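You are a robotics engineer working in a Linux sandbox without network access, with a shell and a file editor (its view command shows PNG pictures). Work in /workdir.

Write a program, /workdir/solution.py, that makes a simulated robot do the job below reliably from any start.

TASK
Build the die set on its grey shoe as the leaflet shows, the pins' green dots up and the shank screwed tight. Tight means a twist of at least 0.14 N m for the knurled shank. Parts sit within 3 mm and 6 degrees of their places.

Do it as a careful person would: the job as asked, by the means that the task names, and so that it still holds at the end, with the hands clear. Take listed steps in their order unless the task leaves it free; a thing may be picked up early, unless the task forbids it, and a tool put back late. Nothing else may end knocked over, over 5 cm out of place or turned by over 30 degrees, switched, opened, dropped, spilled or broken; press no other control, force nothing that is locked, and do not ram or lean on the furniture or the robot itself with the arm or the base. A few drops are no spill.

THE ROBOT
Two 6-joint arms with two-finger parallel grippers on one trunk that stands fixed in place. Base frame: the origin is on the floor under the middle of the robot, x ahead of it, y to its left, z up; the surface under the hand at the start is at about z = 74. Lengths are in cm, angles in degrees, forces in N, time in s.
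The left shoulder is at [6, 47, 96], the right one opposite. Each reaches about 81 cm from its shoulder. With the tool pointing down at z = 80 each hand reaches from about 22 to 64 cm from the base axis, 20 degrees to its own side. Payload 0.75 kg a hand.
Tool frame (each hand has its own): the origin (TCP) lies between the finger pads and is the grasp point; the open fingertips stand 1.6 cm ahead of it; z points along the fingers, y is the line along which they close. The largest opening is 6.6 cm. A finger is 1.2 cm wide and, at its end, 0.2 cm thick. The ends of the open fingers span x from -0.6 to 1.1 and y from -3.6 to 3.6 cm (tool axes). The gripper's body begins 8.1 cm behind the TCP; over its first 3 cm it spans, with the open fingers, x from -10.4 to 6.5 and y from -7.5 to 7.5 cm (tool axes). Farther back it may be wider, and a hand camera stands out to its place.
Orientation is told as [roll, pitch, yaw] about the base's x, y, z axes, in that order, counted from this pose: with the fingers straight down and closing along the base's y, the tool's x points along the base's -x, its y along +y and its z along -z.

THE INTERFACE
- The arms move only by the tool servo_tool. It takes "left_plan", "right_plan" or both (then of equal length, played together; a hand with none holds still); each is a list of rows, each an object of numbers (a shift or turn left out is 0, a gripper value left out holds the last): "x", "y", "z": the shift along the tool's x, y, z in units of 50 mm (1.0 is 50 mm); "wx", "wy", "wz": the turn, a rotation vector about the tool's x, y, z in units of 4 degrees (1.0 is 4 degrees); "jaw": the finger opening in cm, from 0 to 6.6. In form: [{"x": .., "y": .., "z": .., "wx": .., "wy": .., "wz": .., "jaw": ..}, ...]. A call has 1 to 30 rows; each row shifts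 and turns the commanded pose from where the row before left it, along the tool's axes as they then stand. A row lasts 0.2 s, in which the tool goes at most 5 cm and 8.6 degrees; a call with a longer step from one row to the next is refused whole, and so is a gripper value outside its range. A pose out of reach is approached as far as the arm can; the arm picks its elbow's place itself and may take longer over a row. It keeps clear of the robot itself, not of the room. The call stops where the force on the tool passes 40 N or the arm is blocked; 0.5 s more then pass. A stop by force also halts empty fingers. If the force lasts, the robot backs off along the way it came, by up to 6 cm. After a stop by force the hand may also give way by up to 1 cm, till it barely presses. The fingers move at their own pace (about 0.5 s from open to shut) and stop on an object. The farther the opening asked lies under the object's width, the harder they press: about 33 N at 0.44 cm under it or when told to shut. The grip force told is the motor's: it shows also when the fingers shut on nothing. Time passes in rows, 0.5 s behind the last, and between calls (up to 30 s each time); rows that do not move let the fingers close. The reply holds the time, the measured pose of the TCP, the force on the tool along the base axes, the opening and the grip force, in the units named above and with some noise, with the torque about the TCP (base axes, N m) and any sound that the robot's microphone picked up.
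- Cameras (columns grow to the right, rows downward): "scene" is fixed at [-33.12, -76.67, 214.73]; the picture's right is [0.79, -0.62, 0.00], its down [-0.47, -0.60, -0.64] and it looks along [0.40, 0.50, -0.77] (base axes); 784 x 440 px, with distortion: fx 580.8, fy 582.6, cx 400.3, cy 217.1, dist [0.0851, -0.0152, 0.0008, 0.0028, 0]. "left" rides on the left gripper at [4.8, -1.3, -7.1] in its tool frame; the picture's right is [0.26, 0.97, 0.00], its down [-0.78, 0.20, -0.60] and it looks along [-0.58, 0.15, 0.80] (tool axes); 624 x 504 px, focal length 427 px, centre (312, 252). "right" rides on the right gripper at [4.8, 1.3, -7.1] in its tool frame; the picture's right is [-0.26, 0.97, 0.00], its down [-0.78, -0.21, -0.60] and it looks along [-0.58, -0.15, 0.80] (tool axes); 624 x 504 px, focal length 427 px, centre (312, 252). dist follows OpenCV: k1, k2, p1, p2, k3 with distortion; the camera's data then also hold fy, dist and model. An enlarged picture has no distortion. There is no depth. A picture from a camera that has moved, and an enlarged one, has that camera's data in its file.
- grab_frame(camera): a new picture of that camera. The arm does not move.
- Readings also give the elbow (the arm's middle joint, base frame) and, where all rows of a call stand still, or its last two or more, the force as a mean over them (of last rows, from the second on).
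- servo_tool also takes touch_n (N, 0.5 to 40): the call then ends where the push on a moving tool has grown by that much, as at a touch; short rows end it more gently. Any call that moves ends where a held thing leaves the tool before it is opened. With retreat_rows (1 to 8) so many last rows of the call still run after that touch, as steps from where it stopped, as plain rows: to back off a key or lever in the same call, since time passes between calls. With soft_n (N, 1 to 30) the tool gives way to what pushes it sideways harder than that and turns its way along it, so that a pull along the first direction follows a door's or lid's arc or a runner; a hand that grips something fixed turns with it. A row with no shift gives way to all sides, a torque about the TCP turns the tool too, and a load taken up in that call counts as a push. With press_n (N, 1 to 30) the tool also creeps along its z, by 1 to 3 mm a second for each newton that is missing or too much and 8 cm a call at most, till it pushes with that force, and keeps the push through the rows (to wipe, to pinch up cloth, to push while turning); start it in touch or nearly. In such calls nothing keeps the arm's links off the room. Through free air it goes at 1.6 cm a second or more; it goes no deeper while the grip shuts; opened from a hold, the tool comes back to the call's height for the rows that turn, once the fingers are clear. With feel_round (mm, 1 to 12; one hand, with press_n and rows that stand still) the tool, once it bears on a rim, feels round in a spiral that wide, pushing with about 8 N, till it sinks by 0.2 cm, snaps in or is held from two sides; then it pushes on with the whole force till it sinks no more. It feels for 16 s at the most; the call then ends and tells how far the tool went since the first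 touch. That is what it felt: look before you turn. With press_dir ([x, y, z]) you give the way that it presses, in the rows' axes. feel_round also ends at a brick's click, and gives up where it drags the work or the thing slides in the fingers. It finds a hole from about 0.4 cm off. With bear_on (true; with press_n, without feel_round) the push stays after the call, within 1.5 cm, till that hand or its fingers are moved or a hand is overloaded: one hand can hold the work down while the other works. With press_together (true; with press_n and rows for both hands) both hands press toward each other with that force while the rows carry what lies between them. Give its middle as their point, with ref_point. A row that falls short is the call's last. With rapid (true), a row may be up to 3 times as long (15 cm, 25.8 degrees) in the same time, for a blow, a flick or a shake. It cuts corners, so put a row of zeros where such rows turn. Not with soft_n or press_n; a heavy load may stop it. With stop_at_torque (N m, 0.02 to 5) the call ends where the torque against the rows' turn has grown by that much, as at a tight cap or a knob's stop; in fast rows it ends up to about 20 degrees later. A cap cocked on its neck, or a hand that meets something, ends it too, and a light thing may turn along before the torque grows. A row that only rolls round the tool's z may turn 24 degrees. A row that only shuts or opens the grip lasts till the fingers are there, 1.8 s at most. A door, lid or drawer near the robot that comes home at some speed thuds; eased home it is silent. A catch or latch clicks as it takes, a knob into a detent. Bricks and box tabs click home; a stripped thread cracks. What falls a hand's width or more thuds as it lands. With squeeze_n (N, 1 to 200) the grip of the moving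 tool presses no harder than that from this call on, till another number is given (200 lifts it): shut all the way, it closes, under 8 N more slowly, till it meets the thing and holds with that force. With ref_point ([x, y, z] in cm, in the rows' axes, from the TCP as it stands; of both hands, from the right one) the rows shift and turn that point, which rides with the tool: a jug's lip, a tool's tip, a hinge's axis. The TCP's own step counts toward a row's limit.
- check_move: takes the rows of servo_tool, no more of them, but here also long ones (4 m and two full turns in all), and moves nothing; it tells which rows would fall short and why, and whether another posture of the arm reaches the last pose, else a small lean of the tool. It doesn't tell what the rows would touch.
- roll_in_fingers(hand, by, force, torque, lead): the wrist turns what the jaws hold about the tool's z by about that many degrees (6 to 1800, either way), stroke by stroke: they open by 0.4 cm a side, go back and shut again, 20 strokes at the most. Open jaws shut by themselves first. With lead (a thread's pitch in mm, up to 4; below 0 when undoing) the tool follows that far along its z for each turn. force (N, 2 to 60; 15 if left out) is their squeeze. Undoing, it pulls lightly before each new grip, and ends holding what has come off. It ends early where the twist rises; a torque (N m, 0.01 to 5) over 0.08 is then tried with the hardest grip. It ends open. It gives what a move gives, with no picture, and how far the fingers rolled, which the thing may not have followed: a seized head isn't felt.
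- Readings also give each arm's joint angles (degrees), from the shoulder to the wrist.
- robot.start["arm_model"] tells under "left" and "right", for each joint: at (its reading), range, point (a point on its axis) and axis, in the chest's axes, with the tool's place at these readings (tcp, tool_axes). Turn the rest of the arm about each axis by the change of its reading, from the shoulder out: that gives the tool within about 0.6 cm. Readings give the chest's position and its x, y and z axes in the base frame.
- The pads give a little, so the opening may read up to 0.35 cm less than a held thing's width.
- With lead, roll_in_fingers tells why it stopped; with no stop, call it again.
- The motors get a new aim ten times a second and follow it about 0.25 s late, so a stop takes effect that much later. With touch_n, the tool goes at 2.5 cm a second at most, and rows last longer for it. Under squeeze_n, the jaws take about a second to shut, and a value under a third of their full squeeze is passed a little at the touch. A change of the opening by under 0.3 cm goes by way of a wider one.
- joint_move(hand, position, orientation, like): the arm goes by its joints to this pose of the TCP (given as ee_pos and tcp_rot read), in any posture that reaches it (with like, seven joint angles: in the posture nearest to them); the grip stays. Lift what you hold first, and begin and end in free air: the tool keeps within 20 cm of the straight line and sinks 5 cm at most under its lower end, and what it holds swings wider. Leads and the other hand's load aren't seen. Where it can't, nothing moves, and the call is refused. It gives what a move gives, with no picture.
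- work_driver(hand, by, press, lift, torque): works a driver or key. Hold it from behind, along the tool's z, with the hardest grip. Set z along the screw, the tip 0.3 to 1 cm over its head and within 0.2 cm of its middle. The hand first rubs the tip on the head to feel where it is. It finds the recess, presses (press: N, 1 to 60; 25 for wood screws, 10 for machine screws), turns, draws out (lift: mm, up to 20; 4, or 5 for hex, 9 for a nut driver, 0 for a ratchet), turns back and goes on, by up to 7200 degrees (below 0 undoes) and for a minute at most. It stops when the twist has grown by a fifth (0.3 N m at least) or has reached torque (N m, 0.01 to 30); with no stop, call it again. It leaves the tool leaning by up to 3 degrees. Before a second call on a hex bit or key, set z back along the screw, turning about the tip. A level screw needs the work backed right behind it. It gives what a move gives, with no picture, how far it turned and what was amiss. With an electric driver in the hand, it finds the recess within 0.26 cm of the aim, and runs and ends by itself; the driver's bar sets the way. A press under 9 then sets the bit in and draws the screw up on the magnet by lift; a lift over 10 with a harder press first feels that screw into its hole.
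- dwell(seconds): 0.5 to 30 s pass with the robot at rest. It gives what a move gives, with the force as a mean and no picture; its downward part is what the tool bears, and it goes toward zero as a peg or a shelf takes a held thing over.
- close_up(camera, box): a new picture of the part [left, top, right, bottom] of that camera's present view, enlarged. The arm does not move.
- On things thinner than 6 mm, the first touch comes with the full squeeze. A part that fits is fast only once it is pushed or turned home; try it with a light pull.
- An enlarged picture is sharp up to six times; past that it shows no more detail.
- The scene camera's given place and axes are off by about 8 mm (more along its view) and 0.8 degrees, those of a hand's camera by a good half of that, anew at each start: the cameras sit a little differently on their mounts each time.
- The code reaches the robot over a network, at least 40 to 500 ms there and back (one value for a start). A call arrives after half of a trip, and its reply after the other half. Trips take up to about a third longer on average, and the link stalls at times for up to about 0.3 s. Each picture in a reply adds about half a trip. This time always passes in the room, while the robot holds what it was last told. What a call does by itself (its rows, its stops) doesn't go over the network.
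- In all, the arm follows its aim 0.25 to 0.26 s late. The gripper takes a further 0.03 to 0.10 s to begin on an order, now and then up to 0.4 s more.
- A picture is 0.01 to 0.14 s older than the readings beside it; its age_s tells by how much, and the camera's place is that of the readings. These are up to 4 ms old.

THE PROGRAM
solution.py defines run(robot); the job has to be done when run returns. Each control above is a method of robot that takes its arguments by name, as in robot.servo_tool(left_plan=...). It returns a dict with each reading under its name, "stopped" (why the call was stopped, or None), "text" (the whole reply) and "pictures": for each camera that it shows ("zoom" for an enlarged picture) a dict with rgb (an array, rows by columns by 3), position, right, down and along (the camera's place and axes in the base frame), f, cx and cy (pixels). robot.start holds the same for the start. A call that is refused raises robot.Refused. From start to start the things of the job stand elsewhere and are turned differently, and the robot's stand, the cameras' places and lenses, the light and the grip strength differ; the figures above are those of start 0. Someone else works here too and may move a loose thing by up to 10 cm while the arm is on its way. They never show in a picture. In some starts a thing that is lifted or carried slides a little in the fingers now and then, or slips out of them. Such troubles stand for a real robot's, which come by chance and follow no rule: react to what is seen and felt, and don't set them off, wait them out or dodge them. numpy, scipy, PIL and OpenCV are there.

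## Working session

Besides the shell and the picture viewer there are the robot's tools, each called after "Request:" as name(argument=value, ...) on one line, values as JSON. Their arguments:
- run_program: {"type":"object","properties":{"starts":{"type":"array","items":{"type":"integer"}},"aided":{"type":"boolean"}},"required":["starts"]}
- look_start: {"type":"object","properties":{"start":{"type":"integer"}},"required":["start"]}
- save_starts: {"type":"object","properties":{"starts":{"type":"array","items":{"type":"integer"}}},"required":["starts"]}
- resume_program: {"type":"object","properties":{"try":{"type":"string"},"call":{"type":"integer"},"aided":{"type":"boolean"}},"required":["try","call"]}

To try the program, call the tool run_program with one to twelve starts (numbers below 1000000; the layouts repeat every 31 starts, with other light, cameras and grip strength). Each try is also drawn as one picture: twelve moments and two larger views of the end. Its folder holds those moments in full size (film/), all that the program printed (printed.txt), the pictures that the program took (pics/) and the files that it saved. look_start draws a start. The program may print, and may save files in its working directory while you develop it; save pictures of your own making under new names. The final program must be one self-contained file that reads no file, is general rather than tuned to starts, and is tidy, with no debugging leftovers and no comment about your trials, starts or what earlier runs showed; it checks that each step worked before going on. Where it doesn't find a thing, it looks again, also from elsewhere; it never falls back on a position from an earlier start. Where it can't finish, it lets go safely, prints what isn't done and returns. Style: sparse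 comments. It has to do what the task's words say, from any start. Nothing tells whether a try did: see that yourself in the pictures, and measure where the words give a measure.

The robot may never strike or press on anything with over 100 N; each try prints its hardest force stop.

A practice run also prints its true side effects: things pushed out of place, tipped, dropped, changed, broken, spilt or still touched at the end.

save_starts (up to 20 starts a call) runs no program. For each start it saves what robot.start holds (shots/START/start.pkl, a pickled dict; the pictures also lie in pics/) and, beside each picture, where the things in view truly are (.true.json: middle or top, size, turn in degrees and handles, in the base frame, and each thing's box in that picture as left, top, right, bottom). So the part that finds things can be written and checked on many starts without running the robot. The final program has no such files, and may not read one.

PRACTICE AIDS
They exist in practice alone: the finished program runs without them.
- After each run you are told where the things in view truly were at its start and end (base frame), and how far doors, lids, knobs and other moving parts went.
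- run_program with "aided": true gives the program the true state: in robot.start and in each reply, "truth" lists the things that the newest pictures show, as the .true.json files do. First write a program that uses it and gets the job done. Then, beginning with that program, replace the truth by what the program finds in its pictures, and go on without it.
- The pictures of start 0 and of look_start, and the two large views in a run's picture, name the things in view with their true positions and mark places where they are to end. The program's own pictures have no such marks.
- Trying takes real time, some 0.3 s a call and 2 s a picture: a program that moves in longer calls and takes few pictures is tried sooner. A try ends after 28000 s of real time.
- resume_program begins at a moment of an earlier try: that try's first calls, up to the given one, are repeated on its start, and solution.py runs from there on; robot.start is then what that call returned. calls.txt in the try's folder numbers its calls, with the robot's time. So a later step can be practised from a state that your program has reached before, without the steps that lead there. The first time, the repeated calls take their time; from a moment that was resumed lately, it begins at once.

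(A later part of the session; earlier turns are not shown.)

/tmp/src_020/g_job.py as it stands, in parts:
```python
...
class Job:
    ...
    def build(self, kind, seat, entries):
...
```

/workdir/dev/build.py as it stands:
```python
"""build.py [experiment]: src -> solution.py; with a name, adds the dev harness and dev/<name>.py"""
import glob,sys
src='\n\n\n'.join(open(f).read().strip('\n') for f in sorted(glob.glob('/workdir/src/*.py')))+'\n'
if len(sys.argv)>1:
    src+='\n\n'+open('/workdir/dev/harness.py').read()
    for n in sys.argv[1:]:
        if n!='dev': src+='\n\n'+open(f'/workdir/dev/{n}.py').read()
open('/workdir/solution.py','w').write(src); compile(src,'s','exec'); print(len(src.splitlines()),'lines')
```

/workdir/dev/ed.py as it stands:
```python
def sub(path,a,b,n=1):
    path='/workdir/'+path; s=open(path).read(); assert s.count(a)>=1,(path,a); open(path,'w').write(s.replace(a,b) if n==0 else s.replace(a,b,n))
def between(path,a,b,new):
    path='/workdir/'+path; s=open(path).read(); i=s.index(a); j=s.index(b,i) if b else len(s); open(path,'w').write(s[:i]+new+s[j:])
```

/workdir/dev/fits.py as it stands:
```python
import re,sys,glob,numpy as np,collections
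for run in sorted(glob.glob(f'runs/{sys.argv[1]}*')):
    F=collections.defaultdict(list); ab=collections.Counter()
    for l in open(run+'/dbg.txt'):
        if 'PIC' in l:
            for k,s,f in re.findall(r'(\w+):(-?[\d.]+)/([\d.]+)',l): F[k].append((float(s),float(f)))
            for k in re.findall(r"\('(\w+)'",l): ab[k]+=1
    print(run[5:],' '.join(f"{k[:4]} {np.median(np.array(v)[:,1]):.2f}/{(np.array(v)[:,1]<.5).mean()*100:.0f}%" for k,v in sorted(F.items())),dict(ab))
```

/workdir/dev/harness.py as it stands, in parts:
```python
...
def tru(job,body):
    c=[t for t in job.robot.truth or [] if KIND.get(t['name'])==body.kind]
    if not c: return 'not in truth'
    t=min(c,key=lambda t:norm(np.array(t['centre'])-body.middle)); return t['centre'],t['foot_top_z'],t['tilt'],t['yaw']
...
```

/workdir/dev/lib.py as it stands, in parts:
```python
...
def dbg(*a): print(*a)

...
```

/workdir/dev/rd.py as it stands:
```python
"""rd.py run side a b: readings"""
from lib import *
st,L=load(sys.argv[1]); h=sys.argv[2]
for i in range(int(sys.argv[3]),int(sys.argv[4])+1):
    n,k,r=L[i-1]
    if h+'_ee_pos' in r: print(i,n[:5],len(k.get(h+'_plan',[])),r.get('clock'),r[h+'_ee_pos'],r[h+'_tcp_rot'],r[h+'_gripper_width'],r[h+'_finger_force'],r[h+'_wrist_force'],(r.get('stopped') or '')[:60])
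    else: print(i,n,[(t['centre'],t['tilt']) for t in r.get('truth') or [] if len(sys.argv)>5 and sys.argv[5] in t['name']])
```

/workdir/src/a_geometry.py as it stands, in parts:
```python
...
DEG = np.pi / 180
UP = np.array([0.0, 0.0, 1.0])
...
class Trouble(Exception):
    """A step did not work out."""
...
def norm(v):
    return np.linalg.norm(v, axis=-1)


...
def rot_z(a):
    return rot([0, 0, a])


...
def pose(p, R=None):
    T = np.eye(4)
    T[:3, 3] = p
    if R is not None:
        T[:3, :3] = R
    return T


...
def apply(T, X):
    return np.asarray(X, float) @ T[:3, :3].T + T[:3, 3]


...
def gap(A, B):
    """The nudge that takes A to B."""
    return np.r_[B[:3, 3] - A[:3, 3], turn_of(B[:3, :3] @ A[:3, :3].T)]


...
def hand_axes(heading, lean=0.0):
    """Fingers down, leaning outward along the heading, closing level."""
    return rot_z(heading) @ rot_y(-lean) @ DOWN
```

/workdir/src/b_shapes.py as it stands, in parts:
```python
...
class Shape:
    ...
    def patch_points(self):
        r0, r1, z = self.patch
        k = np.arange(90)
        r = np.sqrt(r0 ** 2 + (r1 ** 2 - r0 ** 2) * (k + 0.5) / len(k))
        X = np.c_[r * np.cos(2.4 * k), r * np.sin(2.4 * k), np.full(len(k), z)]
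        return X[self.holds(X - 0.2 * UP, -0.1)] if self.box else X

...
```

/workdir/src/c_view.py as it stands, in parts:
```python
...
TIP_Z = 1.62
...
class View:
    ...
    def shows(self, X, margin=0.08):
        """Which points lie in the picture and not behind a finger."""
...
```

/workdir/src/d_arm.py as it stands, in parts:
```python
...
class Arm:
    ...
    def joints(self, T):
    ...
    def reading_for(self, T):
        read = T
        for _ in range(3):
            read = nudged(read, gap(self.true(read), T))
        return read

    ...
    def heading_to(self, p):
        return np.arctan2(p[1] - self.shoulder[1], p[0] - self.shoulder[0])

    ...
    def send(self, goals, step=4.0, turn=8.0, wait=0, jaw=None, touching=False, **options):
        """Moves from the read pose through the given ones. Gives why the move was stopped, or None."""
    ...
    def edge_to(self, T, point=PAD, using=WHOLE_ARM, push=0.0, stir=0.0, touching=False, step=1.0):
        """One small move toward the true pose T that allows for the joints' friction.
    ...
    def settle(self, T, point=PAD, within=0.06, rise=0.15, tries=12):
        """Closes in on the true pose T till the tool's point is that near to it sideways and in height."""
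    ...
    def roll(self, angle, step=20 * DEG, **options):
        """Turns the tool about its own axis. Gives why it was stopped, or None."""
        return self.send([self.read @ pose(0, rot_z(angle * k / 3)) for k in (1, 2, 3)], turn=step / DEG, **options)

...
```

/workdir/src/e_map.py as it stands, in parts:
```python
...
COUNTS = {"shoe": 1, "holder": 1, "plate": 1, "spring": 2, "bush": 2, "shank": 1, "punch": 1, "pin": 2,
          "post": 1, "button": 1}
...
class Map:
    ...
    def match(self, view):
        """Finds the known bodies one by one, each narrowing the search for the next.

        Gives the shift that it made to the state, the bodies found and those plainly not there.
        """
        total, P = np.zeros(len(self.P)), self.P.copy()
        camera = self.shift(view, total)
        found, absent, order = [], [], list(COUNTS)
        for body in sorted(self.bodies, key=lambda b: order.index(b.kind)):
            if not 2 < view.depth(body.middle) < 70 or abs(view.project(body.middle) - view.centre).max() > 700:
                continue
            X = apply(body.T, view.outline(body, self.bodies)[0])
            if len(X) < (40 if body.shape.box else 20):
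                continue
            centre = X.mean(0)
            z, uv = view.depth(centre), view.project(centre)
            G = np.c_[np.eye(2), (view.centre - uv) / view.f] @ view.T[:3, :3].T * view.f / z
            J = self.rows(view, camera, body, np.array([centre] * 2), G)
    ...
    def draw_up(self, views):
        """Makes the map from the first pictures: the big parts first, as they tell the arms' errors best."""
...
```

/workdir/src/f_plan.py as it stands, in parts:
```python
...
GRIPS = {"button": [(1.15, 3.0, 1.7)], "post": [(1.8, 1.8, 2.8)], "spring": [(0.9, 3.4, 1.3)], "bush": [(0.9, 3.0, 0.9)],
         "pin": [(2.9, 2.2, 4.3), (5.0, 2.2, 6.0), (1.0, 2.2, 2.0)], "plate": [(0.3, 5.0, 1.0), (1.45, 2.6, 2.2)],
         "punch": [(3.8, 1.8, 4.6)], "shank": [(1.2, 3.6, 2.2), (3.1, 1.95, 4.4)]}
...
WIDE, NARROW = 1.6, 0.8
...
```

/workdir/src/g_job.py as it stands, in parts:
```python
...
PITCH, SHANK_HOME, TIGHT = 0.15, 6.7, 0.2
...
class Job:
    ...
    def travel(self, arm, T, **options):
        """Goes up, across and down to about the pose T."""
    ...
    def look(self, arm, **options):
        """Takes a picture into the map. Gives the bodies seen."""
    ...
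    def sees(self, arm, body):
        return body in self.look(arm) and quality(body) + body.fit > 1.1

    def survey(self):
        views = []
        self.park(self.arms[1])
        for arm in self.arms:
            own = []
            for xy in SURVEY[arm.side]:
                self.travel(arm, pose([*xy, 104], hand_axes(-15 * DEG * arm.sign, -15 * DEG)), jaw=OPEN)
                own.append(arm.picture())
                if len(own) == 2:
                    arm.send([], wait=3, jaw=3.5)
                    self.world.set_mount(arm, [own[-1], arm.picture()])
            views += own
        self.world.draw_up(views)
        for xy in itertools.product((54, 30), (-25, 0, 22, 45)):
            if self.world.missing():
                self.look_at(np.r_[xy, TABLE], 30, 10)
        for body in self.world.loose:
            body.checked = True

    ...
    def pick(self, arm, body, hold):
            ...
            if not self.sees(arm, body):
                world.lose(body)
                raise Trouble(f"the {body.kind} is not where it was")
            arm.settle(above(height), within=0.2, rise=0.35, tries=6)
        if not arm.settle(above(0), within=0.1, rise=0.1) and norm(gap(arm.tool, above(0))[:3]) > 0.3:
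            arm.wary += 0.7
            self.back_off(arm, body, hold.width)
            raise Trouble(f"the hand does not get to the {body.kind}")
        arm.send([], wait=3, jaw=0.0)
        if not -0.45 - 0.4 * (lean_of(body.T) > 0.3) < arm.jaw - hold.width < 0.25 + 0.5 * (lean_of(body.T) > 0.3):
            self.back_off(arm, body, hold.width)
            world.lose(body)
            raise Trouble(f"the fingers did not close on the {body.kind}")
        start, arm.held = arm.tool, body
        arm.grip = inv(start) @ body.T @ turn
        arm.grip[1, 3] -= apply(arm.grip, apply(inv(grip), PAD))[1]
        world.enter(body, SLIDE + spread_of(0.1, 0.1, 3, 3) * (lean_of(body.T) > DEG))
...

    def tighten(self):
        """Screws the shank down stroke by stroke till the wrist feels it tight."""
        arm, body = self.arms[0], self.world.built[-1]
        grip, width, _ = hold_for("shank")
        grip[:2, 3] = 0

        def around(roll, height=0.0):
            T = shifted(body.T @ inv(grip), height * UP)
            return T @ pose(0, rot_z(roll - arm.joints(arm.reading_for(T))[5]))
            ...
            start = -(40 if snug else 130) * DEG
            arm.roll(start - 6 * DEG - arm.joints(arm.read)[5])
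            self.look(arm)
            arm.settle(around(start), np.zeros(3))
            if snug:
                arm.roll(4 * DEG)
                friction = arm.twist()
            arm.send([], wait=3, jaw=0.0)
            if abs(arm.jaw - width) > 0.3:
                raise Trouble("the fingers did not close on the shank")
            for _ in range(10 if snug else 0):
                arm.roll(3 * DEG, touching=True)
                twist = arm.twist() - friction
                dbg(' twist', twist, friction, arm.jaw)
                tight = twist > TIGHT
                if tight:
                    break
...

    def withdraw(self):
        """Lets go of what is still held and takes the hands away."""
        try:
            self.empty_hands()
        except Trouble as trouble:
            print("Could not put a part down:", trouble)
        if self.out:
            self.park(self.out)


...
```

View /workdir/v/a.png

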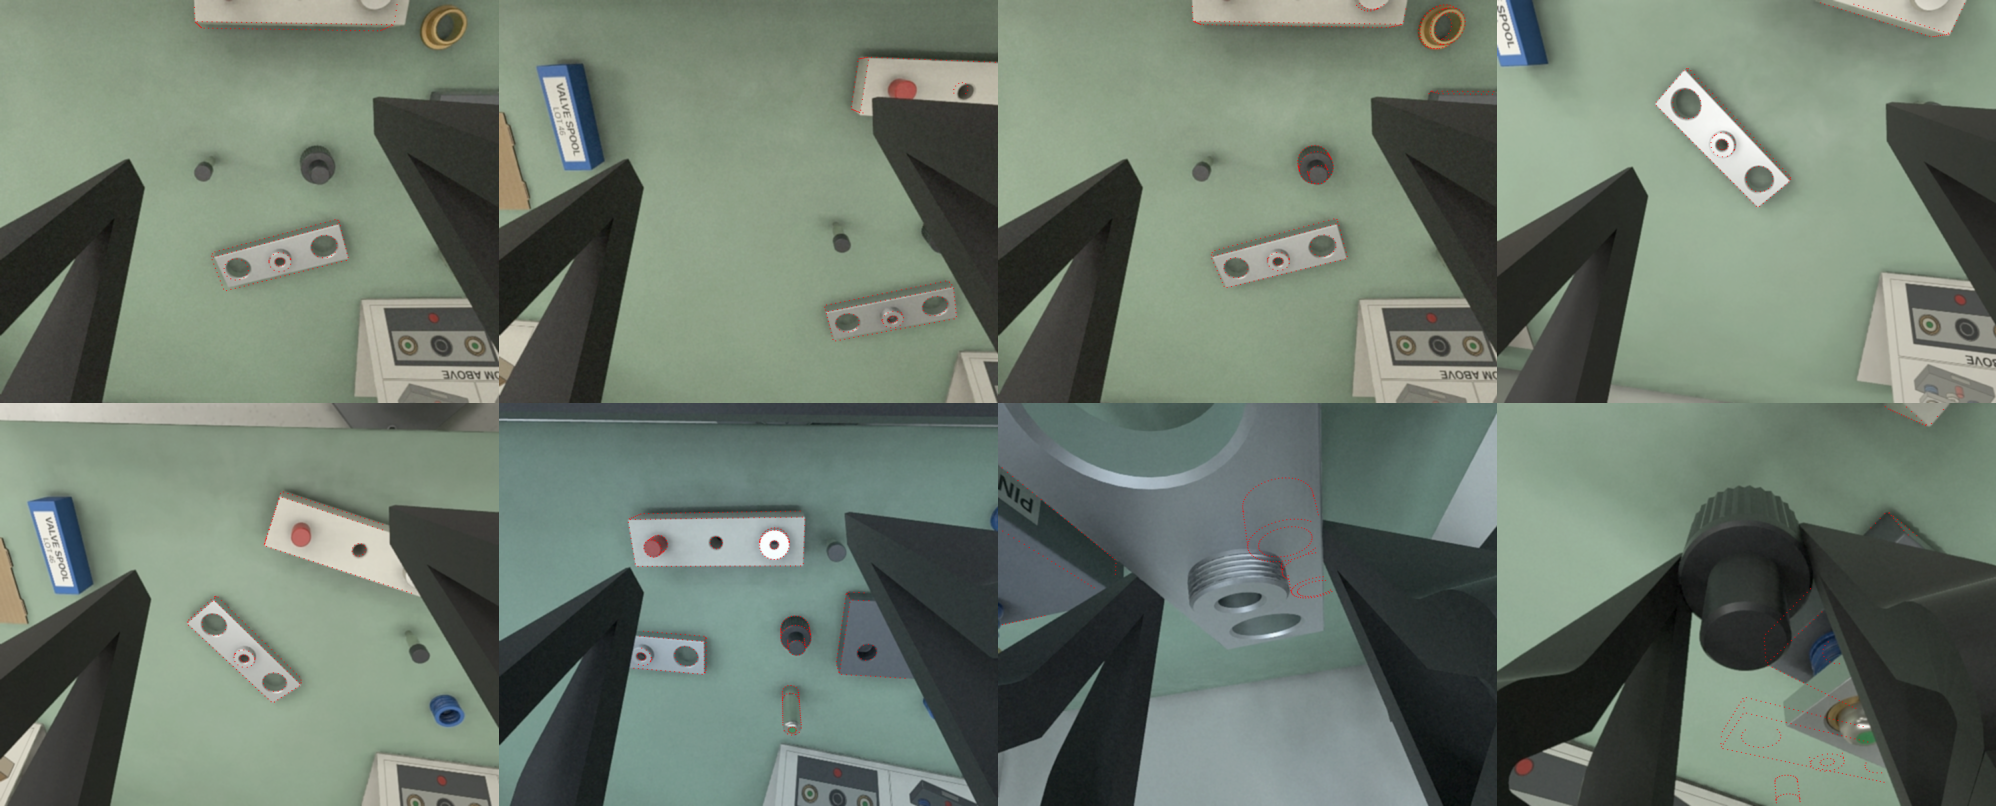

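```bash
cd /workdir/dev; python3 - <<'E'
from ed import *
sub('src/e_map.py','''        found, absent, order = [], [], list(COUNTS)
        for body in sorted(self.bodies, key=lambda b: order.index(b.kind)):
''','''        found, absent = [], []

        def rank(body):
            shown = view.shows(apply(body.T, body.shape.patch_points())).mean() if body.shape.box else 0.3
            return -min(shown, 0.7), list(COUNTS).index(body.kind)

        for body in sorted(self.bodies, key=rank):
''')
between('src/g_job.py','    def tighten(self):','    def withdraw','''    def around_shank(self, arm, roll, height=0.0):
        """The tool's pose round the knurl with the wrist rolled so far: upright, or as nearly so as the arm reaches."""
        knurl = apply(self.world.built[-1].T, (GRIPS["shank"][0][0] + height) * UP)
        for lean in np.arange(0, 15, 0.25) * DEG:
            R = hand_axes(arm.heading_to(knurl), lean)
            T = pose(knurl - TIP_Z * R[:, 2], R)
            q = arm.joints(arm.reading_for(T))
            if q[2] > 27 * DEG:
                break
        return T @ pose(0, rot_z(roll - q[5]))

    def close_in_on_shank(self, arm, roll, height, **options):
        self.look(arm)
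        T = self.around_shank(arm, roll, height)
        if not arm.settle(T, np.zeros(3), **options) and norm(gap(arm.tool, T)[:3]) > 0.3 + 0.5 * height:
            raise Trouble("the hand does not get to the shank")

    def stroke(self, arm, snug):
        """Grips the shank and turns it on. Gives whether it has got snug or, if it was that, tight."""
        body, width, start = self.world.built[-1], GRIPS["shank"][0][1], -(90 if snug else 130) * DEG
        arm.roll(start - 6 * DEG - arm.joints(arm.read)[5])
        self.close_in_on_shank(arm, start, 0.0)
        if snug:
            arm.roll(4 * DEG)
            friction = arm.twist()
        arm.send([], wait=3, jaw=0.0 if snug else width - 0.25)
        if abs(arm.jaw - width) > 0.2:
            raise Trouble("the fingers did not close on the shank")
        if snug:
            for _ in range(10):
                arm.roll(3 * DEG, touching=True)
                twist = arm.twist() - friction
                dbg(' twist', twist, friction, arm.jaw)
                if twist > TIGHT:
                    break
            done = twist > TIGHT
        else:
            done = bool(arm.roll(-2 * start, 9 * DEG, touching=True, stop_at_torque=0.08))
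        body.seat[2, 3] = max(SHANK_HOME, body.seat[2, 3] - PITCH * (arm.joints(arm.read)[5] - start) / (2 * np.pi))
        dbg(' stroke', body.seat[2, 3], snug, done, arm.jaw, arm.reply['left_finger_force'], arm.force, tru(self, body))
        arm.send([], wait=3, jaw=width + WIDE)
        return done

    def tighten(self):
        """Screws the shank down stroke by stroke till the wrist feels it tight."""
        arm, opening, last = self.arms[0], GRIPS["shank"][0][1] + WIDE, "its twist does not rise"
        for _ in range(3):
            snug = False
            try:
                self.travel(arm, self.around_shank(arm, 0, 8), jaw=opening)
                for height in (4.5, 0.5):
                    self.close_in_on_shank(arm, 0, height, within=0.2, rise=0.35, tries=6)
                for _ in range(12):
                    was_snug, snug = snug, self.stroke(arm, snug)
                    if was_snug and snug:
                        return
            except Trouble as trouble:
                dbg('TROUBLE', trouble)
                last = trouble
            finally:
                arm.send([], wait=3, jaw=opening)
                arm.edge_to(self.around_shank(arm, arm.joints(arm.read)[5], 5), step=1.5)
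        raise Trouble(f"the shank does not get tight: {last}")

''')
E
cd ..; R=($(ls -d runs/02[35]_* runs/022_start108 runs/021_start10[57])); (timeout 570 python3 dev/sv.py ${R[@]:0:6} & timeout 570 python3 dev/sv.py ${R[@]:6}; wait); grep -h "twist" runs/025*/dbg.txt runs/022*/dbg.txt | awk '{print $NF}' | sort | uniq -c | tr '\n' ' '; python3 dev/rd.py 025_start128 left 545 585 | grep -v dwell | cut -c1-110
```

```text
023_start119 missing [] false [] strained 0 | 0.1 0.1 0.1 0.0 0.1 0.2 |
021_start105 missing ['bush'] false [] strained 0 | 0.2 0.0 0.0 0.1 0.1 0.0 | 0.1 0.1 0.0 0.1 0.1 0.1
025_start103 missing [] false [] strained 0 | 0.3 0.0 0.1 0.1 0.0 0.0 | 0.0 0.1 0.0 0.0 0.0 0.0
021_start107 missing [] false [] strained 0 | 0.1 0.0 0.0 0.1 0.0 0.0 | 0.0 0.0 0.1 0.0 0.0 0.1
025_start117 missing [] false [] strained 0 | 0.2 0.0 0.0 0.0 0.0 0.0 | 0.1 0.0 0.0 0.1 0.1 0.0
022_start108 missing [] false [] strained 2 | 0.1 0.0 0.0 0.1 0.0 0.0 | 0.2 0.1 0.0 0.3!! 0.0 0.0
025_start119 missing [] false [] strained 4 | 0.1 0.1 0.0 0.0 0.0 0.0 | 0.2 0.0 0.1 0.0 0.0 0.0
023_start103 missing [] false [] strained 4 | 0.3 0.0 0.0 0.1 0.0 0.1 | 0.2 0.0 0.0 0.0 0.1 0.0
025_start125 missing ['spring'] false [] strained 0 | 0.1 0.1 0.2!! 0.0 0.0 0.1! | 0.0 0.1 0.2! 0.1 0.0 0.0
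023_start109 missing [] false [] strained 0 | 0.2 0.0 0.0 0.1 0.0 0.0 | 0.0 0.0 0.0 0.1!! 0.0 0.2
025_start127 missing [] false [] strained 0 | 0.8 0.1 0.1 0.1 0.1 0.1 | 0.1 0.0 0.0 0.1 0.0 0.0
023_start117 missing [] false [] strained 0 | 0.1 0.0 0.0! 0.0 0.0 0.0 | 0.2 0.0 0.0 0.0 0.1 0.0
025_start128 missing [] false [] strained 0 | 0.3 0.0 0.0 0.0 0.0 0.0 | 0.1 0.0 0.0 0.1 0.1 0.0
      1 3.48       3 3.51       2 3.52       1 3.53       3 3.54       4 3.55       1 3.57 545 servo 2 844.7 [46.91, 10.42, 83.96] [-0.2, 0.4, 88.2] 5.25 0.1 [3.7, -3.4, -1.9] 
546 servo 1 845.7 [46.71, 10.66, 83.96] [0.3, -0.2, 88.1] 5.25 0.2 [4.5, -3.7, -2.4] 
547 servo 1 846.6 [46.71, 10.66, 83.97] [0.3, -0.2, 88.5] 5.25 0.1 [-3.4, 3.5, -0.9] 
548 servo 1 847.5 [46.94, 10.44, 83.97] [-0.4, 0.5, 88.1] 5.25 0.0 [7.6, -7.5, -1.3] 
549 servo 1 848.6 [46.67, 10.62, 83.99] [0.4, -0.1, 88.4] 5.25 0.1 [0.4, -0.8, -0.9] 
550 servo 1 849.6 [46.71, 10.57, 83.97] [0.2, 0.1, 88.4] 5.25 0.0 [3.4, -3.0, -1.1] 
551 servo 3 851.1 [46.73, 10.54, 83.98] [0.2, 0.1, 88.3] 3.5 21.3 [-2.6, 2.1, -0.1] 
552 servo 30 857.9 [46.71, 10.56, 83.99] [0.0, -0.3, -171.5] 3.5 20.9 [-4.1, 4.3, -0.8] 
553 servo 3 859.4 [46.76, 10.52, 83.99] [0.2, -0.2, -171.9] 5.2 0.1 [7.6, -6.2, -1.7] 
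554 servo 15 863.1 [46.88, 10.49, 84.19] [-0.1, 0.2, 94.0] 5.2 0.0 [1.4, -1.7, -0.5] 
555 grab_frame []
556 servo 2 865.0 [46.47, 10.83, 83.55] [0.7, -0.4, 88.8] 5.2 0.0 [7.0, -6.1, 0.3] 
557 servo 1 866.0 [46.62, 10.68, 83.52] [0.3, 0.0, 88.2] 5.2 0.0 [-4.9, 3.2, -0.4] 
558 servo 1 866.9 [46.64, 10.67, 83.54] [0.2, 0.0, 88.1] 5.2 0.0 [-1.9, 1.9, -0.4] 
559 servo 1 867.8 [46.81, 10.52, 83.55] [-0.3, 0.5, 88.5] 5.2 0.0 [4.0, -2.9, -1.1] 
560 servo 1 868.8 [46.62, 10.62, 83.54] [0.2, 0.2, 88.1] 5.2 0.1 [-1.9, 1.5, -1.9] 
561 servo 1 869.8 [46.7, 10.58, 83.53] [0.0, 0.3, 88.4] 5.2 0.1 [5.0, -4.4, -1.0] 
562 servo 3 871.3 [46.7, 10.59, 83.54] [0.0, 0.3, 88.4] 3.54 21.0 [-3.4, 4.0, 0.1] 
563 servo 30 876.2 [46.72, 10.59, 83.52] [0.1, -0.2, -59.9] 3.55 20.9 [6.3, -4.4, 0.9] stopped in row 19 (left
564 servo 3 878.2 [46.75, 10.57, 83.49] [0.1, -0.4, -59.8] 5.24 0.1 [5.3, -3.9, 0.5] 
565 servo 6 880.1 [46.62, 10.59, 83.39] [-0.2, -0.1, 4.3] 5.24 0.1 [1.5, -1.7, -0.5] 
566 grab_frame []
567 servo 4 882.3 [46.55, 10.59, 83.42] [0.4, 0.8, -1.1] 5.24 0.1 [-10.5, 9.5, 1.1] 
568 servo 3 883.6 [46.73, 10.51, 83.52] [0.1, 0.3, -1.8] 5.24 0.0 [10.1, -8.3, -2.7] 
569 servo 3 884.9 [46.89, 10.35, 83.67] [-0.4, -0.3, -5.9] 5.24 0.1 [12.3, -10.9, -2.4] 
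573 servo 3 890.1 [46.83, 10.46, 83.73] [-0.3, -0.1, -6.0] 3.57 21.1 [-1.5, 1.0, 0.5] 
574 servo 3 891.5 [46.86, 10.5, 83.72] [-0.3, -0.1, -8.4] 3.57 21.6 [10.5, -9.9, -0.2] 
578 servo 3 896.5 [46.84, 10.48, 83.77] [-0.3, -0.2, -10.6] 3.55 21.4 [9.3, -6.5, -0.3] 
582 servo 3 901.6 [46.76, 10.55, 83.8] [-0.2, 0.0, -12.0] 5.17 0.1 [-0.3, 0.5, -4.0] 
583 servo 4 903.2 [46.85, 10.39, 88.45] [-0.3, -0.2, -12.1] 5.17 0.2 [1.4, -0.9, -5.6] 
584 grab_frame []
585 servo 26 910.1 [26.8, 45.4, 108.24] [-1.6, -0.9, -1.5] 5.17 0.1 [2.7, -0.5, -1.0] 
```

```bash
cd /workdir/dev; python3 - <<'E'
from ed import *
sub('src/g_job.py','jaw=0.0 if snug else width - 0.25)','jaw=0.0)')
sub('src/g_job.py','if abs(arm.jaw - width) > 0.2:','if abs(arm.jaw - width) > 0.3:')
sub('src/g_job.py','-(90 if snug else 130) * DEG','-(20 if snug else 130) * DEG')
between('src/g_job.py','    def tighten(self):','    def withdraw','''    def screw_down(self, arm):
        """Turns the shank stroke by stroke till the wrist feels it tight."""
        opening, snug = GRIPS["shank"][0][1] + WIDE, False
        self.travel(arm, self.around_shank(arm, 0, 8), jaw=opening)
        try:
            for height in (4.5, 0.5):
                self.close_in_on_shank(arm, 0, height, within=0.2, rise=0.35, tries=6)
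            for _ in range(12):
                was_snug, snug = snug, self.stroke(arm, snug)
                if was_snug and snug:
                    return
            raise Trouble("its twist does not rise")
        finally:
            arm.send([], wait=3, jaw=opening)
            arm.edge_to(self.around_shank(arm, arm.joints(arm.read)[5], 5), step=1.5)

    def tighten(self):
        arm, shank, last = self.arms[0], self.world.built[-1], "it is not seen to sit on the plate"
        for _ in range(3):
            try:
                self.screw_down(arm)
                shank.seat[2, 3] = SHANK_HOME
                if self.sees(arm, shank):
                    dbg(' screwed', tru(self, shank))
                    return
            except Trouble as trouble:
                dbg('TROUBLE', trouble)
                last = trouble
        raise Trouble(f"the shank does not get tight: {last}")

''')
sub('src/g_job.py','''        self.world.draw_up(views)
''','''        self.world.draw_up(views)
''')
E
cd ..; sed -n '/def survey/,/def look_at/p' src/g_job.py; python3 dev/build.py dev
```

```text
    def survey(self):
        views = []
        self.park(self.arms[1])
        for arm in self.arms:
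            own = []
            for xy in SURVEY[arm.side]:
                self.travel(arm, pose([*xy, 104], hand_axes(-15 * DEG * arm.sign, -15 * DEG)), jaw=OPEN)
                own.append(arm.picture())
                if len(own) == 2:
                    arm.send([], wait=3, jaw=3.5)
                    self.world.set_mount(arm, [own[-1], arm.picture()])
            views += own
        self.world.draw_up(views)
        for xy in itertools.product((54, 30), (-25, 0, 22, 45)):
            if self.world.missing():
                self.look_at(np.r_[xy, TABLE], 30, 10)
        for body in self.world.loose:
            body.checked = True

    def look_at(self, target, distance, slant, turn=0.0, **options):
1923 lines
```

Request:
run_program(starts=[119,127,138,134,135,136], aided=true)

```text
start 119: the program ran to its end; ended at 861 s after 561 calls; force stops 0; side effects: none; picture: runs/026_start119/film.png
truly, at the start (base frame, cm): passed pin middle [49.3, 33.4, 77.6], turned -165.0 degrees; die spring middle [54.1, -3.0, 75.1], turned 63.0 degrees; passed pin middle [63.9, 36.5, 77.6], turned -126.0 degrees; die spring middle [46.5, 39.9, 75.1], turned -69.0 degrees; guide bush middle [55.1, 17.1, 75.0], turned -77.0 degrees; die button middle [34.7, -11.7, 78.1], turned -105.0 degrees; stop post middle [31.6, -23.2, 78.6], turned -105.0 degrees; top plate middle [48.4, -28.8, 75.1], turned -135.0 degrees; round punch middle [44.0, -9.5, 76.4], turned -7.0 degrees; knurled shank middle [53.9, 7.1, 76.4], turned -11.0 degrees; punch holder middle [33.2, -17.5, 76.0], turned -105.0 degrees; die shoe middle [45.1, 10.5, 75.2], turned -90.0 degrees
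truly, at the end (base frame, cm): passed pin middle [46.8, 16.1, 78.1], turned 175.0 degrees; die spring middle [46.9, 4.9, 77.6], turned 71.0 degrees; guide bush middle [46.9, 16.1, 79.7], turned -113.0 degrees; passed pin middle [46.7, 4.9, 78.1], turned -106.0 degrees; guide bush middle [46.7, 4.9, 79.7], turned -91.0 degrees; stop post middle [42.0, 10.5, 77.1], turned -82.0 degrees; top plate middle [46.8, 10.5, 80.4], turned -91.0 degrees; knurled shank middle [46.8, 10.5, 83.2], turned -60.0 degrees; spool carton middle [35.6, -50.5, 75.6], turned -87.0 degrees; card box left inner wall middle [41.6, -62.6, 74.1], turned to 0.0 degrees (shut 90.0, open 0.0); card box left wall top middle [41.6, -66.0, 74.1], turned to 0.0 degrees (shut 90.0, open 0.0); card box left front ear middle [31.9, -70.0, 74.1], turned to 0.0 degrees (shut 90.0, open 0.0); punch holder middle [33.2, -17.4, 76.0], turned -105.0 degrees; card box left outer wall middle [41.6, -69.5, 74.1], turned to 0.0 degrees (shut 90.0, open 0.0)
truly, parts that move: card box left inner wall turns from 90 (shut) to 0 (open) degrees: 0 at the start, 0 to 0 on the way, 0 at the end; card box left wall top turns from 90 (shut) to 0 (open) degrees: 0 at the start, 0 to 0 on the way, 0 at the end; card box left front ear turns from 90 (shut) to 0 (open) degrees: 0 at the start, 0 to 0 on the way, 0 at the end; card box left outer wall turns from 90 (shut) to 0 (open) degrees: 0 at the start, 0 to 0 on the way, 0 at the end
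The die set is built and its shank is tight.

start 127: the program ran to its end; ended at 1101 s after 726 calls; force stops 0; side effects: none; picture: runs/026_start127/film.png
truly, at the start (base frame, cm): passed pin middle [58.8, -6.9, 77.6], turned 38.0 degrees; die spring middle [61.3, 31.4, 75.1], turned 98.0 degrees; guide bush middle [62.0, 19.8, 75.0], turned 31.0 degrees; passed pin middle [58.2, 5.9, 77.6], turned 89.0 degrees; die spring middle [38.9, 40.8, 75.1], turned 55.0 degrees; guide bush middle [50.9, 24.2, 75.0], turned 25.0 degrees; die button middle [43.4, -4.9, 78.1], turned -94.0 degrees; stop post middle [42.5, -16.9, 78.6], turned -94.0 degrees; top plate middle [58.5, -19.4, 75.1], turned 2.0 degrees; round punch middle [43.6, -23.8, 76.4], turned 13.0 degrees; knurled shank middle [32.5, -17.6, 76.4], turned 126.0 degrees; punch holder middle [43.0, -10.9, 76.0], turned -94.0 degrees; die shoe middle [50.1, 10.5, 75.2], turned -90.0 degrees
truly, at the end (base frame, cm): passed pin middle [51.8, 4.9, 78.1], turned 45.0 degrees; die spring middle [51.8, 4.9, 77.6], turned 68.0 degrees; guide bush middle [51.7, 4.9, 79.7], turned 15.0 degrees; passed pin middle [51.8, 16.1, 78.1], turned 128.0 degrees; guide bush middle [51.9, 16.1, 79.7], turned 38.0 degrees; stop post middle [47.0, 10.5, 77.1], turned -49.0 degrees; top plate middle [51.8, 10.5, 80.4], turned 89.0 degrees; knurled shank middle [51.8, 10.5, 83.2], turned 162.0 degrees; spool carton middle [40.6, -50.5, 75.6], turned -87.0 degrees; card box left inner wall middle [46.6, -62.6, 74.1], turned to 0.0 degrees (shut 90.0, open 0.0); card box left front ear middle [36.9, -70.0, 74.1], turned to 0.0 degrees (shut 90.0, open 0.0); card box left wall top middle [46.6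, -66.0, 74.1], turned to 0.0 degrees (shut 90.0, open 0.0)
truly, parts that move: card box left inner wall turns from 90 (shut) to 0 (open) degrees: 0 at the start, 0 to 0 on the way, 0 at the end; card box left front ear turns from 90 (shut) to 0 (open) degrees: 0 at the start, 0 to 0 on the way, 0 at the end; card box left wall top turns from 90 (shut) to 0 (open) degrees: 0 at the start, 0 to 0 on the way, 0 at the end
The die set is built and its shank is tight.

start 138: the program ran to its end; ended at 1245 s after 683 calls; force stops 1, the hardest at 40 N; side effects: none; picture: runs/026_start138/film.png
truly, at the start (base frame, cm): passed pin middle [31.8, 31.1, 77.6], turned -103.0 degrees; die spring middle [35.0, 1.6, 75.1], turned 53.0 degrees; guide bush middle [56.3, 26.5, 75.0], turned 59.0 degrees; passed pin middle [61.2, 9.0, 77.6], turned -145.0 degrees; die spring middle [41.1, 13.1, 75.1], turned -37.0 degrees; guide bush middle [42.9, 25.5, 75.0], turned 140.0 degrees; die button middle [35.4, -9.5, 78.1], turned -66.0 degrees; stop post middle [40.3, -20.4, 78.6], turned -66.0 degrees; top plate middle [55.1, -21.1, 75.1], turned -166.0 degrees; round punch middle [58.5, -13.4, 76.4], turned 97.0 degrees; knurled shank middle [51.2, -2.4, 76.4], turned 131.0 degrees; die shoe middle [50.1, 10.5, 75.2], turned -90.0 degrees; punch holder middle [37.8, -15.0, 76.0], turned -66.0 degrees; leaflet middle [81.1, 20.8, 87.3], turned -83.0 degrees
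truly, at the end (base frame, cm): passed pin middle [51.9, 16.1, 78.1], turned -100.0 degrees; die spring middle [51.8, 4.9, 77.6], turned 66.0 degrees; guide bush middle [51.7, 4.9, 79.7], turned 43.0 degrees; guide bush middle [51.9, 16.1, 79.7], turned 133.0 degrees; top plate middle [51.8, 10.5, 80.4], turned -92.0 degrees; knurled shank middle [51.8, 10.5, 83.2], turned 163.0 degrees; spool carton middle [40.6, -50.5, 75.6], turned -87.0 degrees; card box left inner wall middle [46.6, -62.6, 74.1], turned to 0.0 degrees (shut 90.0, open 0.0); card box left front ear middle [36.9, -70.0, 74.1], turned to 0.0 degrees (shut 90.0, open 0.0); card box left wall top middle [46.6, -66.0, 74.1], turned to 0.0 degrees (shut 90.0, open 0.0)
truly, parts that move: card box left inner wall turns from 90 (shut) to 0 (open) degrees: 0 at the start, 0 to 0 on the way, 0 at the end; card box left wall top turns from 90 (shut) to 0 (open) degrees: 0 at the start, 0 to 0 on the way, 0 at the end; card box left front ear turns from 90 (shut) to 0 (open) degrees: 0 at the start, 0 to 0 on the way, 0 at the end
The die set is built and its shank is tight.

start 134: the program ran to its end; ended at 760 s after 509 calls; force stops 0; side effects: none; picture: runs/026_start134/film.png
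truly, at the start (base frame, cm): die spring middle [30.0, 26.0, 75.1], turned 179.0 degrees; guide bush middle [29.4, 6.6, 75.0], turned -107.0 degrees; passed pin middle [37.5, 50.3, 77.6], turned -171.0 degrees; die spring middle [34.0, 37.7, 75.1], turned -70.0 degrees; guide bush middle [40.1, 28.9, 75.0], turned -174.0 degrees; die button middle [26.7, -0.8, 78.1], turned -91.0 degrees; stop post middle [26.5, -12.8, 78.6], turned -91.0 degrees; top plate middle [55.0, -7.5, 75.1], turned 110.0 degrees; round punch middle [42.8, -15.8, 76.4], turned -22.0 degrees; knurled shank middle [42.7, -3.9, 76.4], turned -119.0 degrees; punch holder middle [26.6, -6.8, 76.0], turned -91.0 degrees; die shoe middle [40.1, 15.5, 75.2], turned -90.0 degrees; leaflet middle [69.6, 25.2, 87.3], turned -86.0 degrees
truly, at the end (base frame, cm): passed pin middle [41.7, 9.9, 78.1], turned -24.0 degrees; die spring middle [41.8, 9.9, 77.6], turned 169.0 degrees; guide bush middle [41.7, 9.9, 79.7], turned -95.0 degrees; passed pin middle [41.8, 21.1, 78.1], turned 135.0 degrees; guide bush middle [41.9, 21.1, 79.7], turned -180.0 degrees; stop post middle [37.0, 15.5, 77.1], turned -70.0 degrees; top plate middle [41.8, 15.6, 80.4], turned 89.0 degrees; knurled shank middle [41.8, 15.6, 83.2], turned -102.0 degrees; spool carton middle [30.6, -45.5, 75.6], turned -87.0 degrees; card box left inner wall middle [36.6, -57.6, 74.1], turned to 0.0 degrees (shut 90.0, open 0.0); card box left wall top middle [36.6, -61.0, 74.1], turned to 0.0 degrees (shut 90.0, open 0.0); card box left front ear middle [26.9, -65.0, 74.1], turned to 0.0 degrees (shut 90.0, open 0.0); card box left outer wall middle [36.6, -64.5, 74.1], turned to 0.0 degrees (shut 90.0, open 0.0); card box left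 back ear middle [46.3, -65.0, 74.1], turned to 0.0 degrees (shut 90.0, open 0.0)
truly, parts that move: card box left inner wall turns from 90 (shut) to 0 (open) degrees: 0 at the start, 0 to 0 on the way, 0 at the end; card box left wall top turns from 90 (shut) to 0 (open) degrees: 0 at the start, 0 to 0 on the way, 0 at the end; card box left outer wall turns from 90 (shut) to 0 (open) degrees: 0 at the start, 0 to 0 on the way, 0 at the end; card box left back ear turns from 90 (shut) to 0 (open) degrees: 0 at the start, 0 to 0 on the way, 0 at the end; card box left front ear turns from 90 (shut) to 0 (open) degrees: 0 at the start, 0 to 0 on the way, 0 at the end
The die set is built and its shank is tight.

start 135: the program ran to its end; ended at 667 s after 500 calls; force stops 0; side effects: none; picture: runs/026_start135/film.png
truly, at the start (base frame, cm): passed pin middle [41.2, -3.3, 77.6], turned 70.0 degrees; die spring middle [51.4, 24.9, 75.1], turned -95.0 degrees; guide bush middle [29.7, 47.9, 75.0], turned -63.0 degrees; passed pin middle [49.2, 19.0, 77.6], turned -88.0 degrees; die spring middle [50.6, 35.2, 75.1], turned -76.0 degrees; guide bush middle [37.5, 36.4, 75.0], turned -95.0 degrees; die button middle [30.8, -1.4, 78.1], turned -89.0 degrees; stop post middle [30.9, -13.4, 78.6], turned -89.0 degrees; top plate middle [49.0, -14.9, 75.1], turned -117.0 degrees; round punch middle [22.1, 7.4, 76.4], turned -39.0 degrees; knurled shank middle [50.2, 7.7, 76.4], turned 58.0 degrees; punch holder middle [30.8, -7.4, 76.0], turned -89.0 degrees; die shoe middle [40.1, 15.5, 75.2], turned -90.0 degrees; leaflet middle [72.3, 26.6, 87.3], turned -95.0 degrees
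truly, at the end (base frame, cm): passed pin middle [41.7, 9.9, 78.1], turned 81.0 degrees; die spring middle [41.8, 9.9, 77.6], turned -122.0 degrees; guide bush middle [41.9, 21.1, 79.7], turned -105.0 degrees; passed pin middle [41.9, 21.1, 78.1], turned -98.0 degrees; die spring middle [41.8, 21.1, 77.6], turned -92.0 degrees; guide bush middle [41.7, 9.9, 79.7], turned -127.0 degrees; die button middle [41.8, 15.5, 76.6], turned -70.0 degrees; stop post middle [37.0, 15.5, 77.1], turned -60.0 degrees; top plate middle [41.8, 15.5, 80.4], turned -91.0 degrees; knurled shank middle [41.8, 15.5, 83.2], turned 50.0 degrees; spool carton middle [30.6, -45.5, 75.6], turned -87.0 degrees; card box left inner wall middle [36.6, -57.6, 74.1], turned to 0.0 degrees (shut 90.0, open 0.0); card box left wall top middle [36.6, -61.0, 74.1], turned to 0.0 degrees (shut 90.0, open 0.0); card box left front ear middle [26.9, -65.0, 74.1], turned to 0.0 degrees (shut 90.0, open 0.0); card box left outer wall middle [36.6, -64.5, 74.1], turned to 0.0 degrees (shut 90.0, open 0.0); card box left back ear middle [46.3, -65.0, 74.1], turned to 0.0 degrees (shut 90.0, open 0.0)
truly, parts that move: card box left inner wall turns from 90 (shut) to 0 (open) degrees: 0 at the start, 0 to 0 on the way, 0 at the end; card box left wall top turns from 90 (shut) to 0 (open) degrees: 0 at the start, 0 to 0 on the way, 0 at the end; card box left outer wall turns from 90 (shut) to 0 (open) degrees: 0 at the start, 0 to 0 on the way, 0 at the end; card box left back ear turns from 90 (shut) to 0 (open) degrees: 0 at the start, 0 to 0 on the way, 0 at the end; card box left front ear turns from 90 (shut) to 0 (open) degrees: 0 at the start, 0 to 0 on the way, 0 at the end
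The die set is built and its shank is tight.

start 136: the program ran to its end; ended at 826 s after 526 calls; force stops 0; side effects: none; picture: runs/026_start136/film.png
truly, at the start (base frame, cm): passed pin middle [43.6, 31.2, 77.6], turned -21.0 degrees; die spring middle [47.8, -1.3, 75.1], turned 61.0 degrees; guide bush middle [49.5, 35.7, 75.0], turned 135.0 degrees; passed pin middle [52.6, 14.4, 77.6], turned 75.0 degrees; die spring middle [29.7, 32.1, 75.1], turned 74.0 degrees; guide bush middle [30.0, 18.4, 75.0], turned -121.0 degrees; die button middle [28.7, -2.8, 78.1], turned -88.0 degrees; stop post middle [29.1, -14.8, 78.6], turned -88.0 degrees; top plate middle [43.0, -18.2, 75.1], turned 48.0 degrees; round punch middle [23.9, 5.0, 76.4], turned 50.0 degrees; knurled shank middle [54.6, 5.9, 76.4], turned 122.0 degrees; punch holder middle [28.9, -8.8, 76.0], turned -88.0 degrees; die shoe middle [40.1, 15.5, 75.2], turned -90.0 degrees; leaflet middle [73.5, 20.0, 87.3], turned -85.0 degrees
truly, at the end (base frame, cm): passed pin middle [41.8, 21.1, 78.1], turned -41.0 degrees; guide bush middle [41.7, 9.9, 79.7], turned 94.0 degrees; passed pin middle [41.7, 9.9, 78.1], turned 55.0 degrees; guide bush middle [41.9, 21.1, 79.7], turned -98.0 degrees; stop post middle [37.0, 15.5, 77.1], turned -54.0 degrees; top plate middle [41.8, 15.5, 80.4], turned 89.0 degrees; knurled shank middle [41.8, 15.5, 83.2], turned 127.0 degrees; spool carton middle [30.6, -45.5, 75.6], turned -87.0 degrees; card box left inner wall middle [36.6, -57.6, 74.1], turned to 0.0 degrees (shut 90.0, open 0.0); card box left wall top middle [36.6, -61.0, 74.1], turned to 0.0 degrees (shut 90.0, open 0.0); card box left front ear middle [26.9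, -65.0, 74.1], turned to 0.0 degrees (shut 90.0, open 0.0); card box left outer wall middle [36.6, -64.5, 74.1], turned to 0.0 degrees (shut 90.0, open 0.0); card box left back ear middle [46.3, -65.0, 74.1], turned to 0.0 degrees (shut 90.0, open 0.0)
truly, parts that move: card box left inner wall turns from 90 (shut) to 0 (open) degrees: 0 at the start, 0 to 0 on the way, 0 at the end; card box left wall top turns from 90 (shut) to 0 (open) degrees: 0 at the start, 0 to 0 on the way, 0 at the end; card box left outer wall turns from 90 (shut) to 0 (open) degrees: 0 at the start, 0 to 0 on the way, 0 at the end; card box left back ear turns from 90 (shut) to 0 (open) degrees: 0 at the start, 0 to 0 on the way, 0 at the end; card box left front ear turns from 90 (shut) to 0 (open) degrees: 0 at the start, 0 to 0 on the way, 0 at the end
The die set is built and its shank is tight.
```

```bash
cd /workdir; sed -i 's/TROUBLE|examine|STOPPED/TROUBLE|strained|STOPPED/' dev/s; dev/s 026 "twist" 22 | cut -c1-110; dev/d start127 | grep stroke | sed -E 's/([0-9]\.[0-9]{2})[0-9]+/\1/g'
```

```text
## 026_start119 [560]  screwed ([46.8, 10.5, 83.2], [80.7, 85.6], 0, -60.0)
[39] STOPPED stopped in row 8 (right hand): the held thing left the tool; the commanded pose is now the measur
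[39] TROUBLE the button has slipped out of the hand
[338] SLID plate [0.19 0.16 -0.16 0.12 -0.27 -0.31] 0.77
[552] twist 0.10 -0.00 3.55
[556] twist 0.25 -0.00 3.55
## 026_start127 [725]  screwed ([51.8, 10.5, 83.2], [80.7, 85.6], 0, 162.0)
[147] home 3 0.10 0.97 7.2 ([47.0, 10.5, 77.1], [75.4, 78.7], 0, -49.0)
[418] SLID bush [-0.01 0.01 0.01 2.45 4.42 0.02] 1.03
[434] home 1 0.11 0.43 7.0 ([51.9, 16.1, 79.7], [78.7, 80.7], 0, 32.0)
[615] SLID shank [-0.08 0.06 0.45 -0.71 -0.8 0.01] 1.03
[713] twist 0.05 0.00 3.52
[717] twist 0.18 0.00 3.52
[721] twist 0.21 0.00 3.5
## 026_start134 [508]  screwed ([41.8, 15.6, 83.2], [80.7, 85.6], 0, -102.0)
[390] SLID punch [-0.02 0.02 -0.01 3.25 3.96 0.01] 0.83
[500] twist 0.16 0.05 3.5
[504] twist 0.21 0.05 3.5
## 026_start135 [499]  screwed ([41.8, 15.5, 83.2], [80.7, 85.6], 0, 50.0)
[491] twist 0.11 0.00 3.47
[495] twist 0.23 0.00 3.47
## 026_start136 [525]  screwed ([41.8, 15.5, 83.2], [80.7, 85.6], 0, 127.0)
[147] home 1 0.02 0.66 8.3 ([41.8, 9.9, 78.1], [74.5, 81.7], 0, 54.0)
[409] SLID punch [-0.03 0.03 0.02 3.35 4.06 -0.04] 0.9
[517] twist 0.17 0.04 3.53
[521] twist 0.24 0.04 3.53
## 026_start138 [682]  screwed ([51.8, 10.5, 83.2], [80.7, 85.6], 0, 163.0)
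[107] SLID post [0.01 -0.03 0.28 -0.79 -0.63 0.] 1.05
[137] SLID pin [0.3 -0.12 -3.23 -1.15 -2.75 0.02] 0.94
[137] TROUBLE the pin has slid in the fingers
[138] STOPPED stopped in row 4 (left hand): the force on the tool passed its limit at 40 N (the readings are f
[140] SLID pin [-0.21 0.12 0.19 0.32 0.5 0.01] 1.85
[304] home 1 -0.00 0.64 7.4 ([51.8, 16.1, 77.6], [76.5, 78.7], 1, -27.0)
[356] STOPPED stopped in row 6 (left hand): the held thing left the tool; the commanded pose is now the measur
[356] TROUBLE the bush has slipped out of the hand
[539] SLID shank [-0.02 -0.03 -0.26 0.94 -0.55 -0.01] 1.13
[603] TROUBLE the hand does not get to the shank
[670] twist 0.10 -0.00 3.47
[674] twist 0.16 -0.00 3.47
[678] twist 0.26 -0.00 3.47
[631] stroke 7.19 False False 3.59 22.3 [-10.4 5.7 0.1] ([51.9, 10.4, 83.8], [81.3, 86.2], 0, 154.0)
[642] stroke 7.08 False False 3.45 21.5 [1.5 -1. 0.4] ([51.9, 10.5, 83.7], [81.2, 86.1], 0, -108.0)
[650] stroke 6.97 False False 3.52 21.8 [-13.7 9.3 0.2] ([51.8, 10.5, 83.5], [81.1, 86.0], 0, -5.0)
[667] stroke 6.86 False False 3.56 22.4 [-5.7 3.7 -3.4] ([51.8, 10.5, 83.4], [81.0, 85.9], 0, 91.0)
[678] stroke 6.75 False False 3.52 20.8 [-8.6 6.1 0.5] ([51.9, 10.5, 83.3], [80.9, 85.8], 0, -169.0)
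[690] stroke 6.70 False True 3.5 20.0 [3.4 -2.6 0.1] ([51.9, 10.5, 83.2], [80.8, 85.7], 0, -67.0)
[721] stroke 6.70 True True 3.5 22.0 [-4.9 3.2 -0.8] ([51.8, 10.5, 83.2], [80.7, 85.6], 0, 165.0)
```

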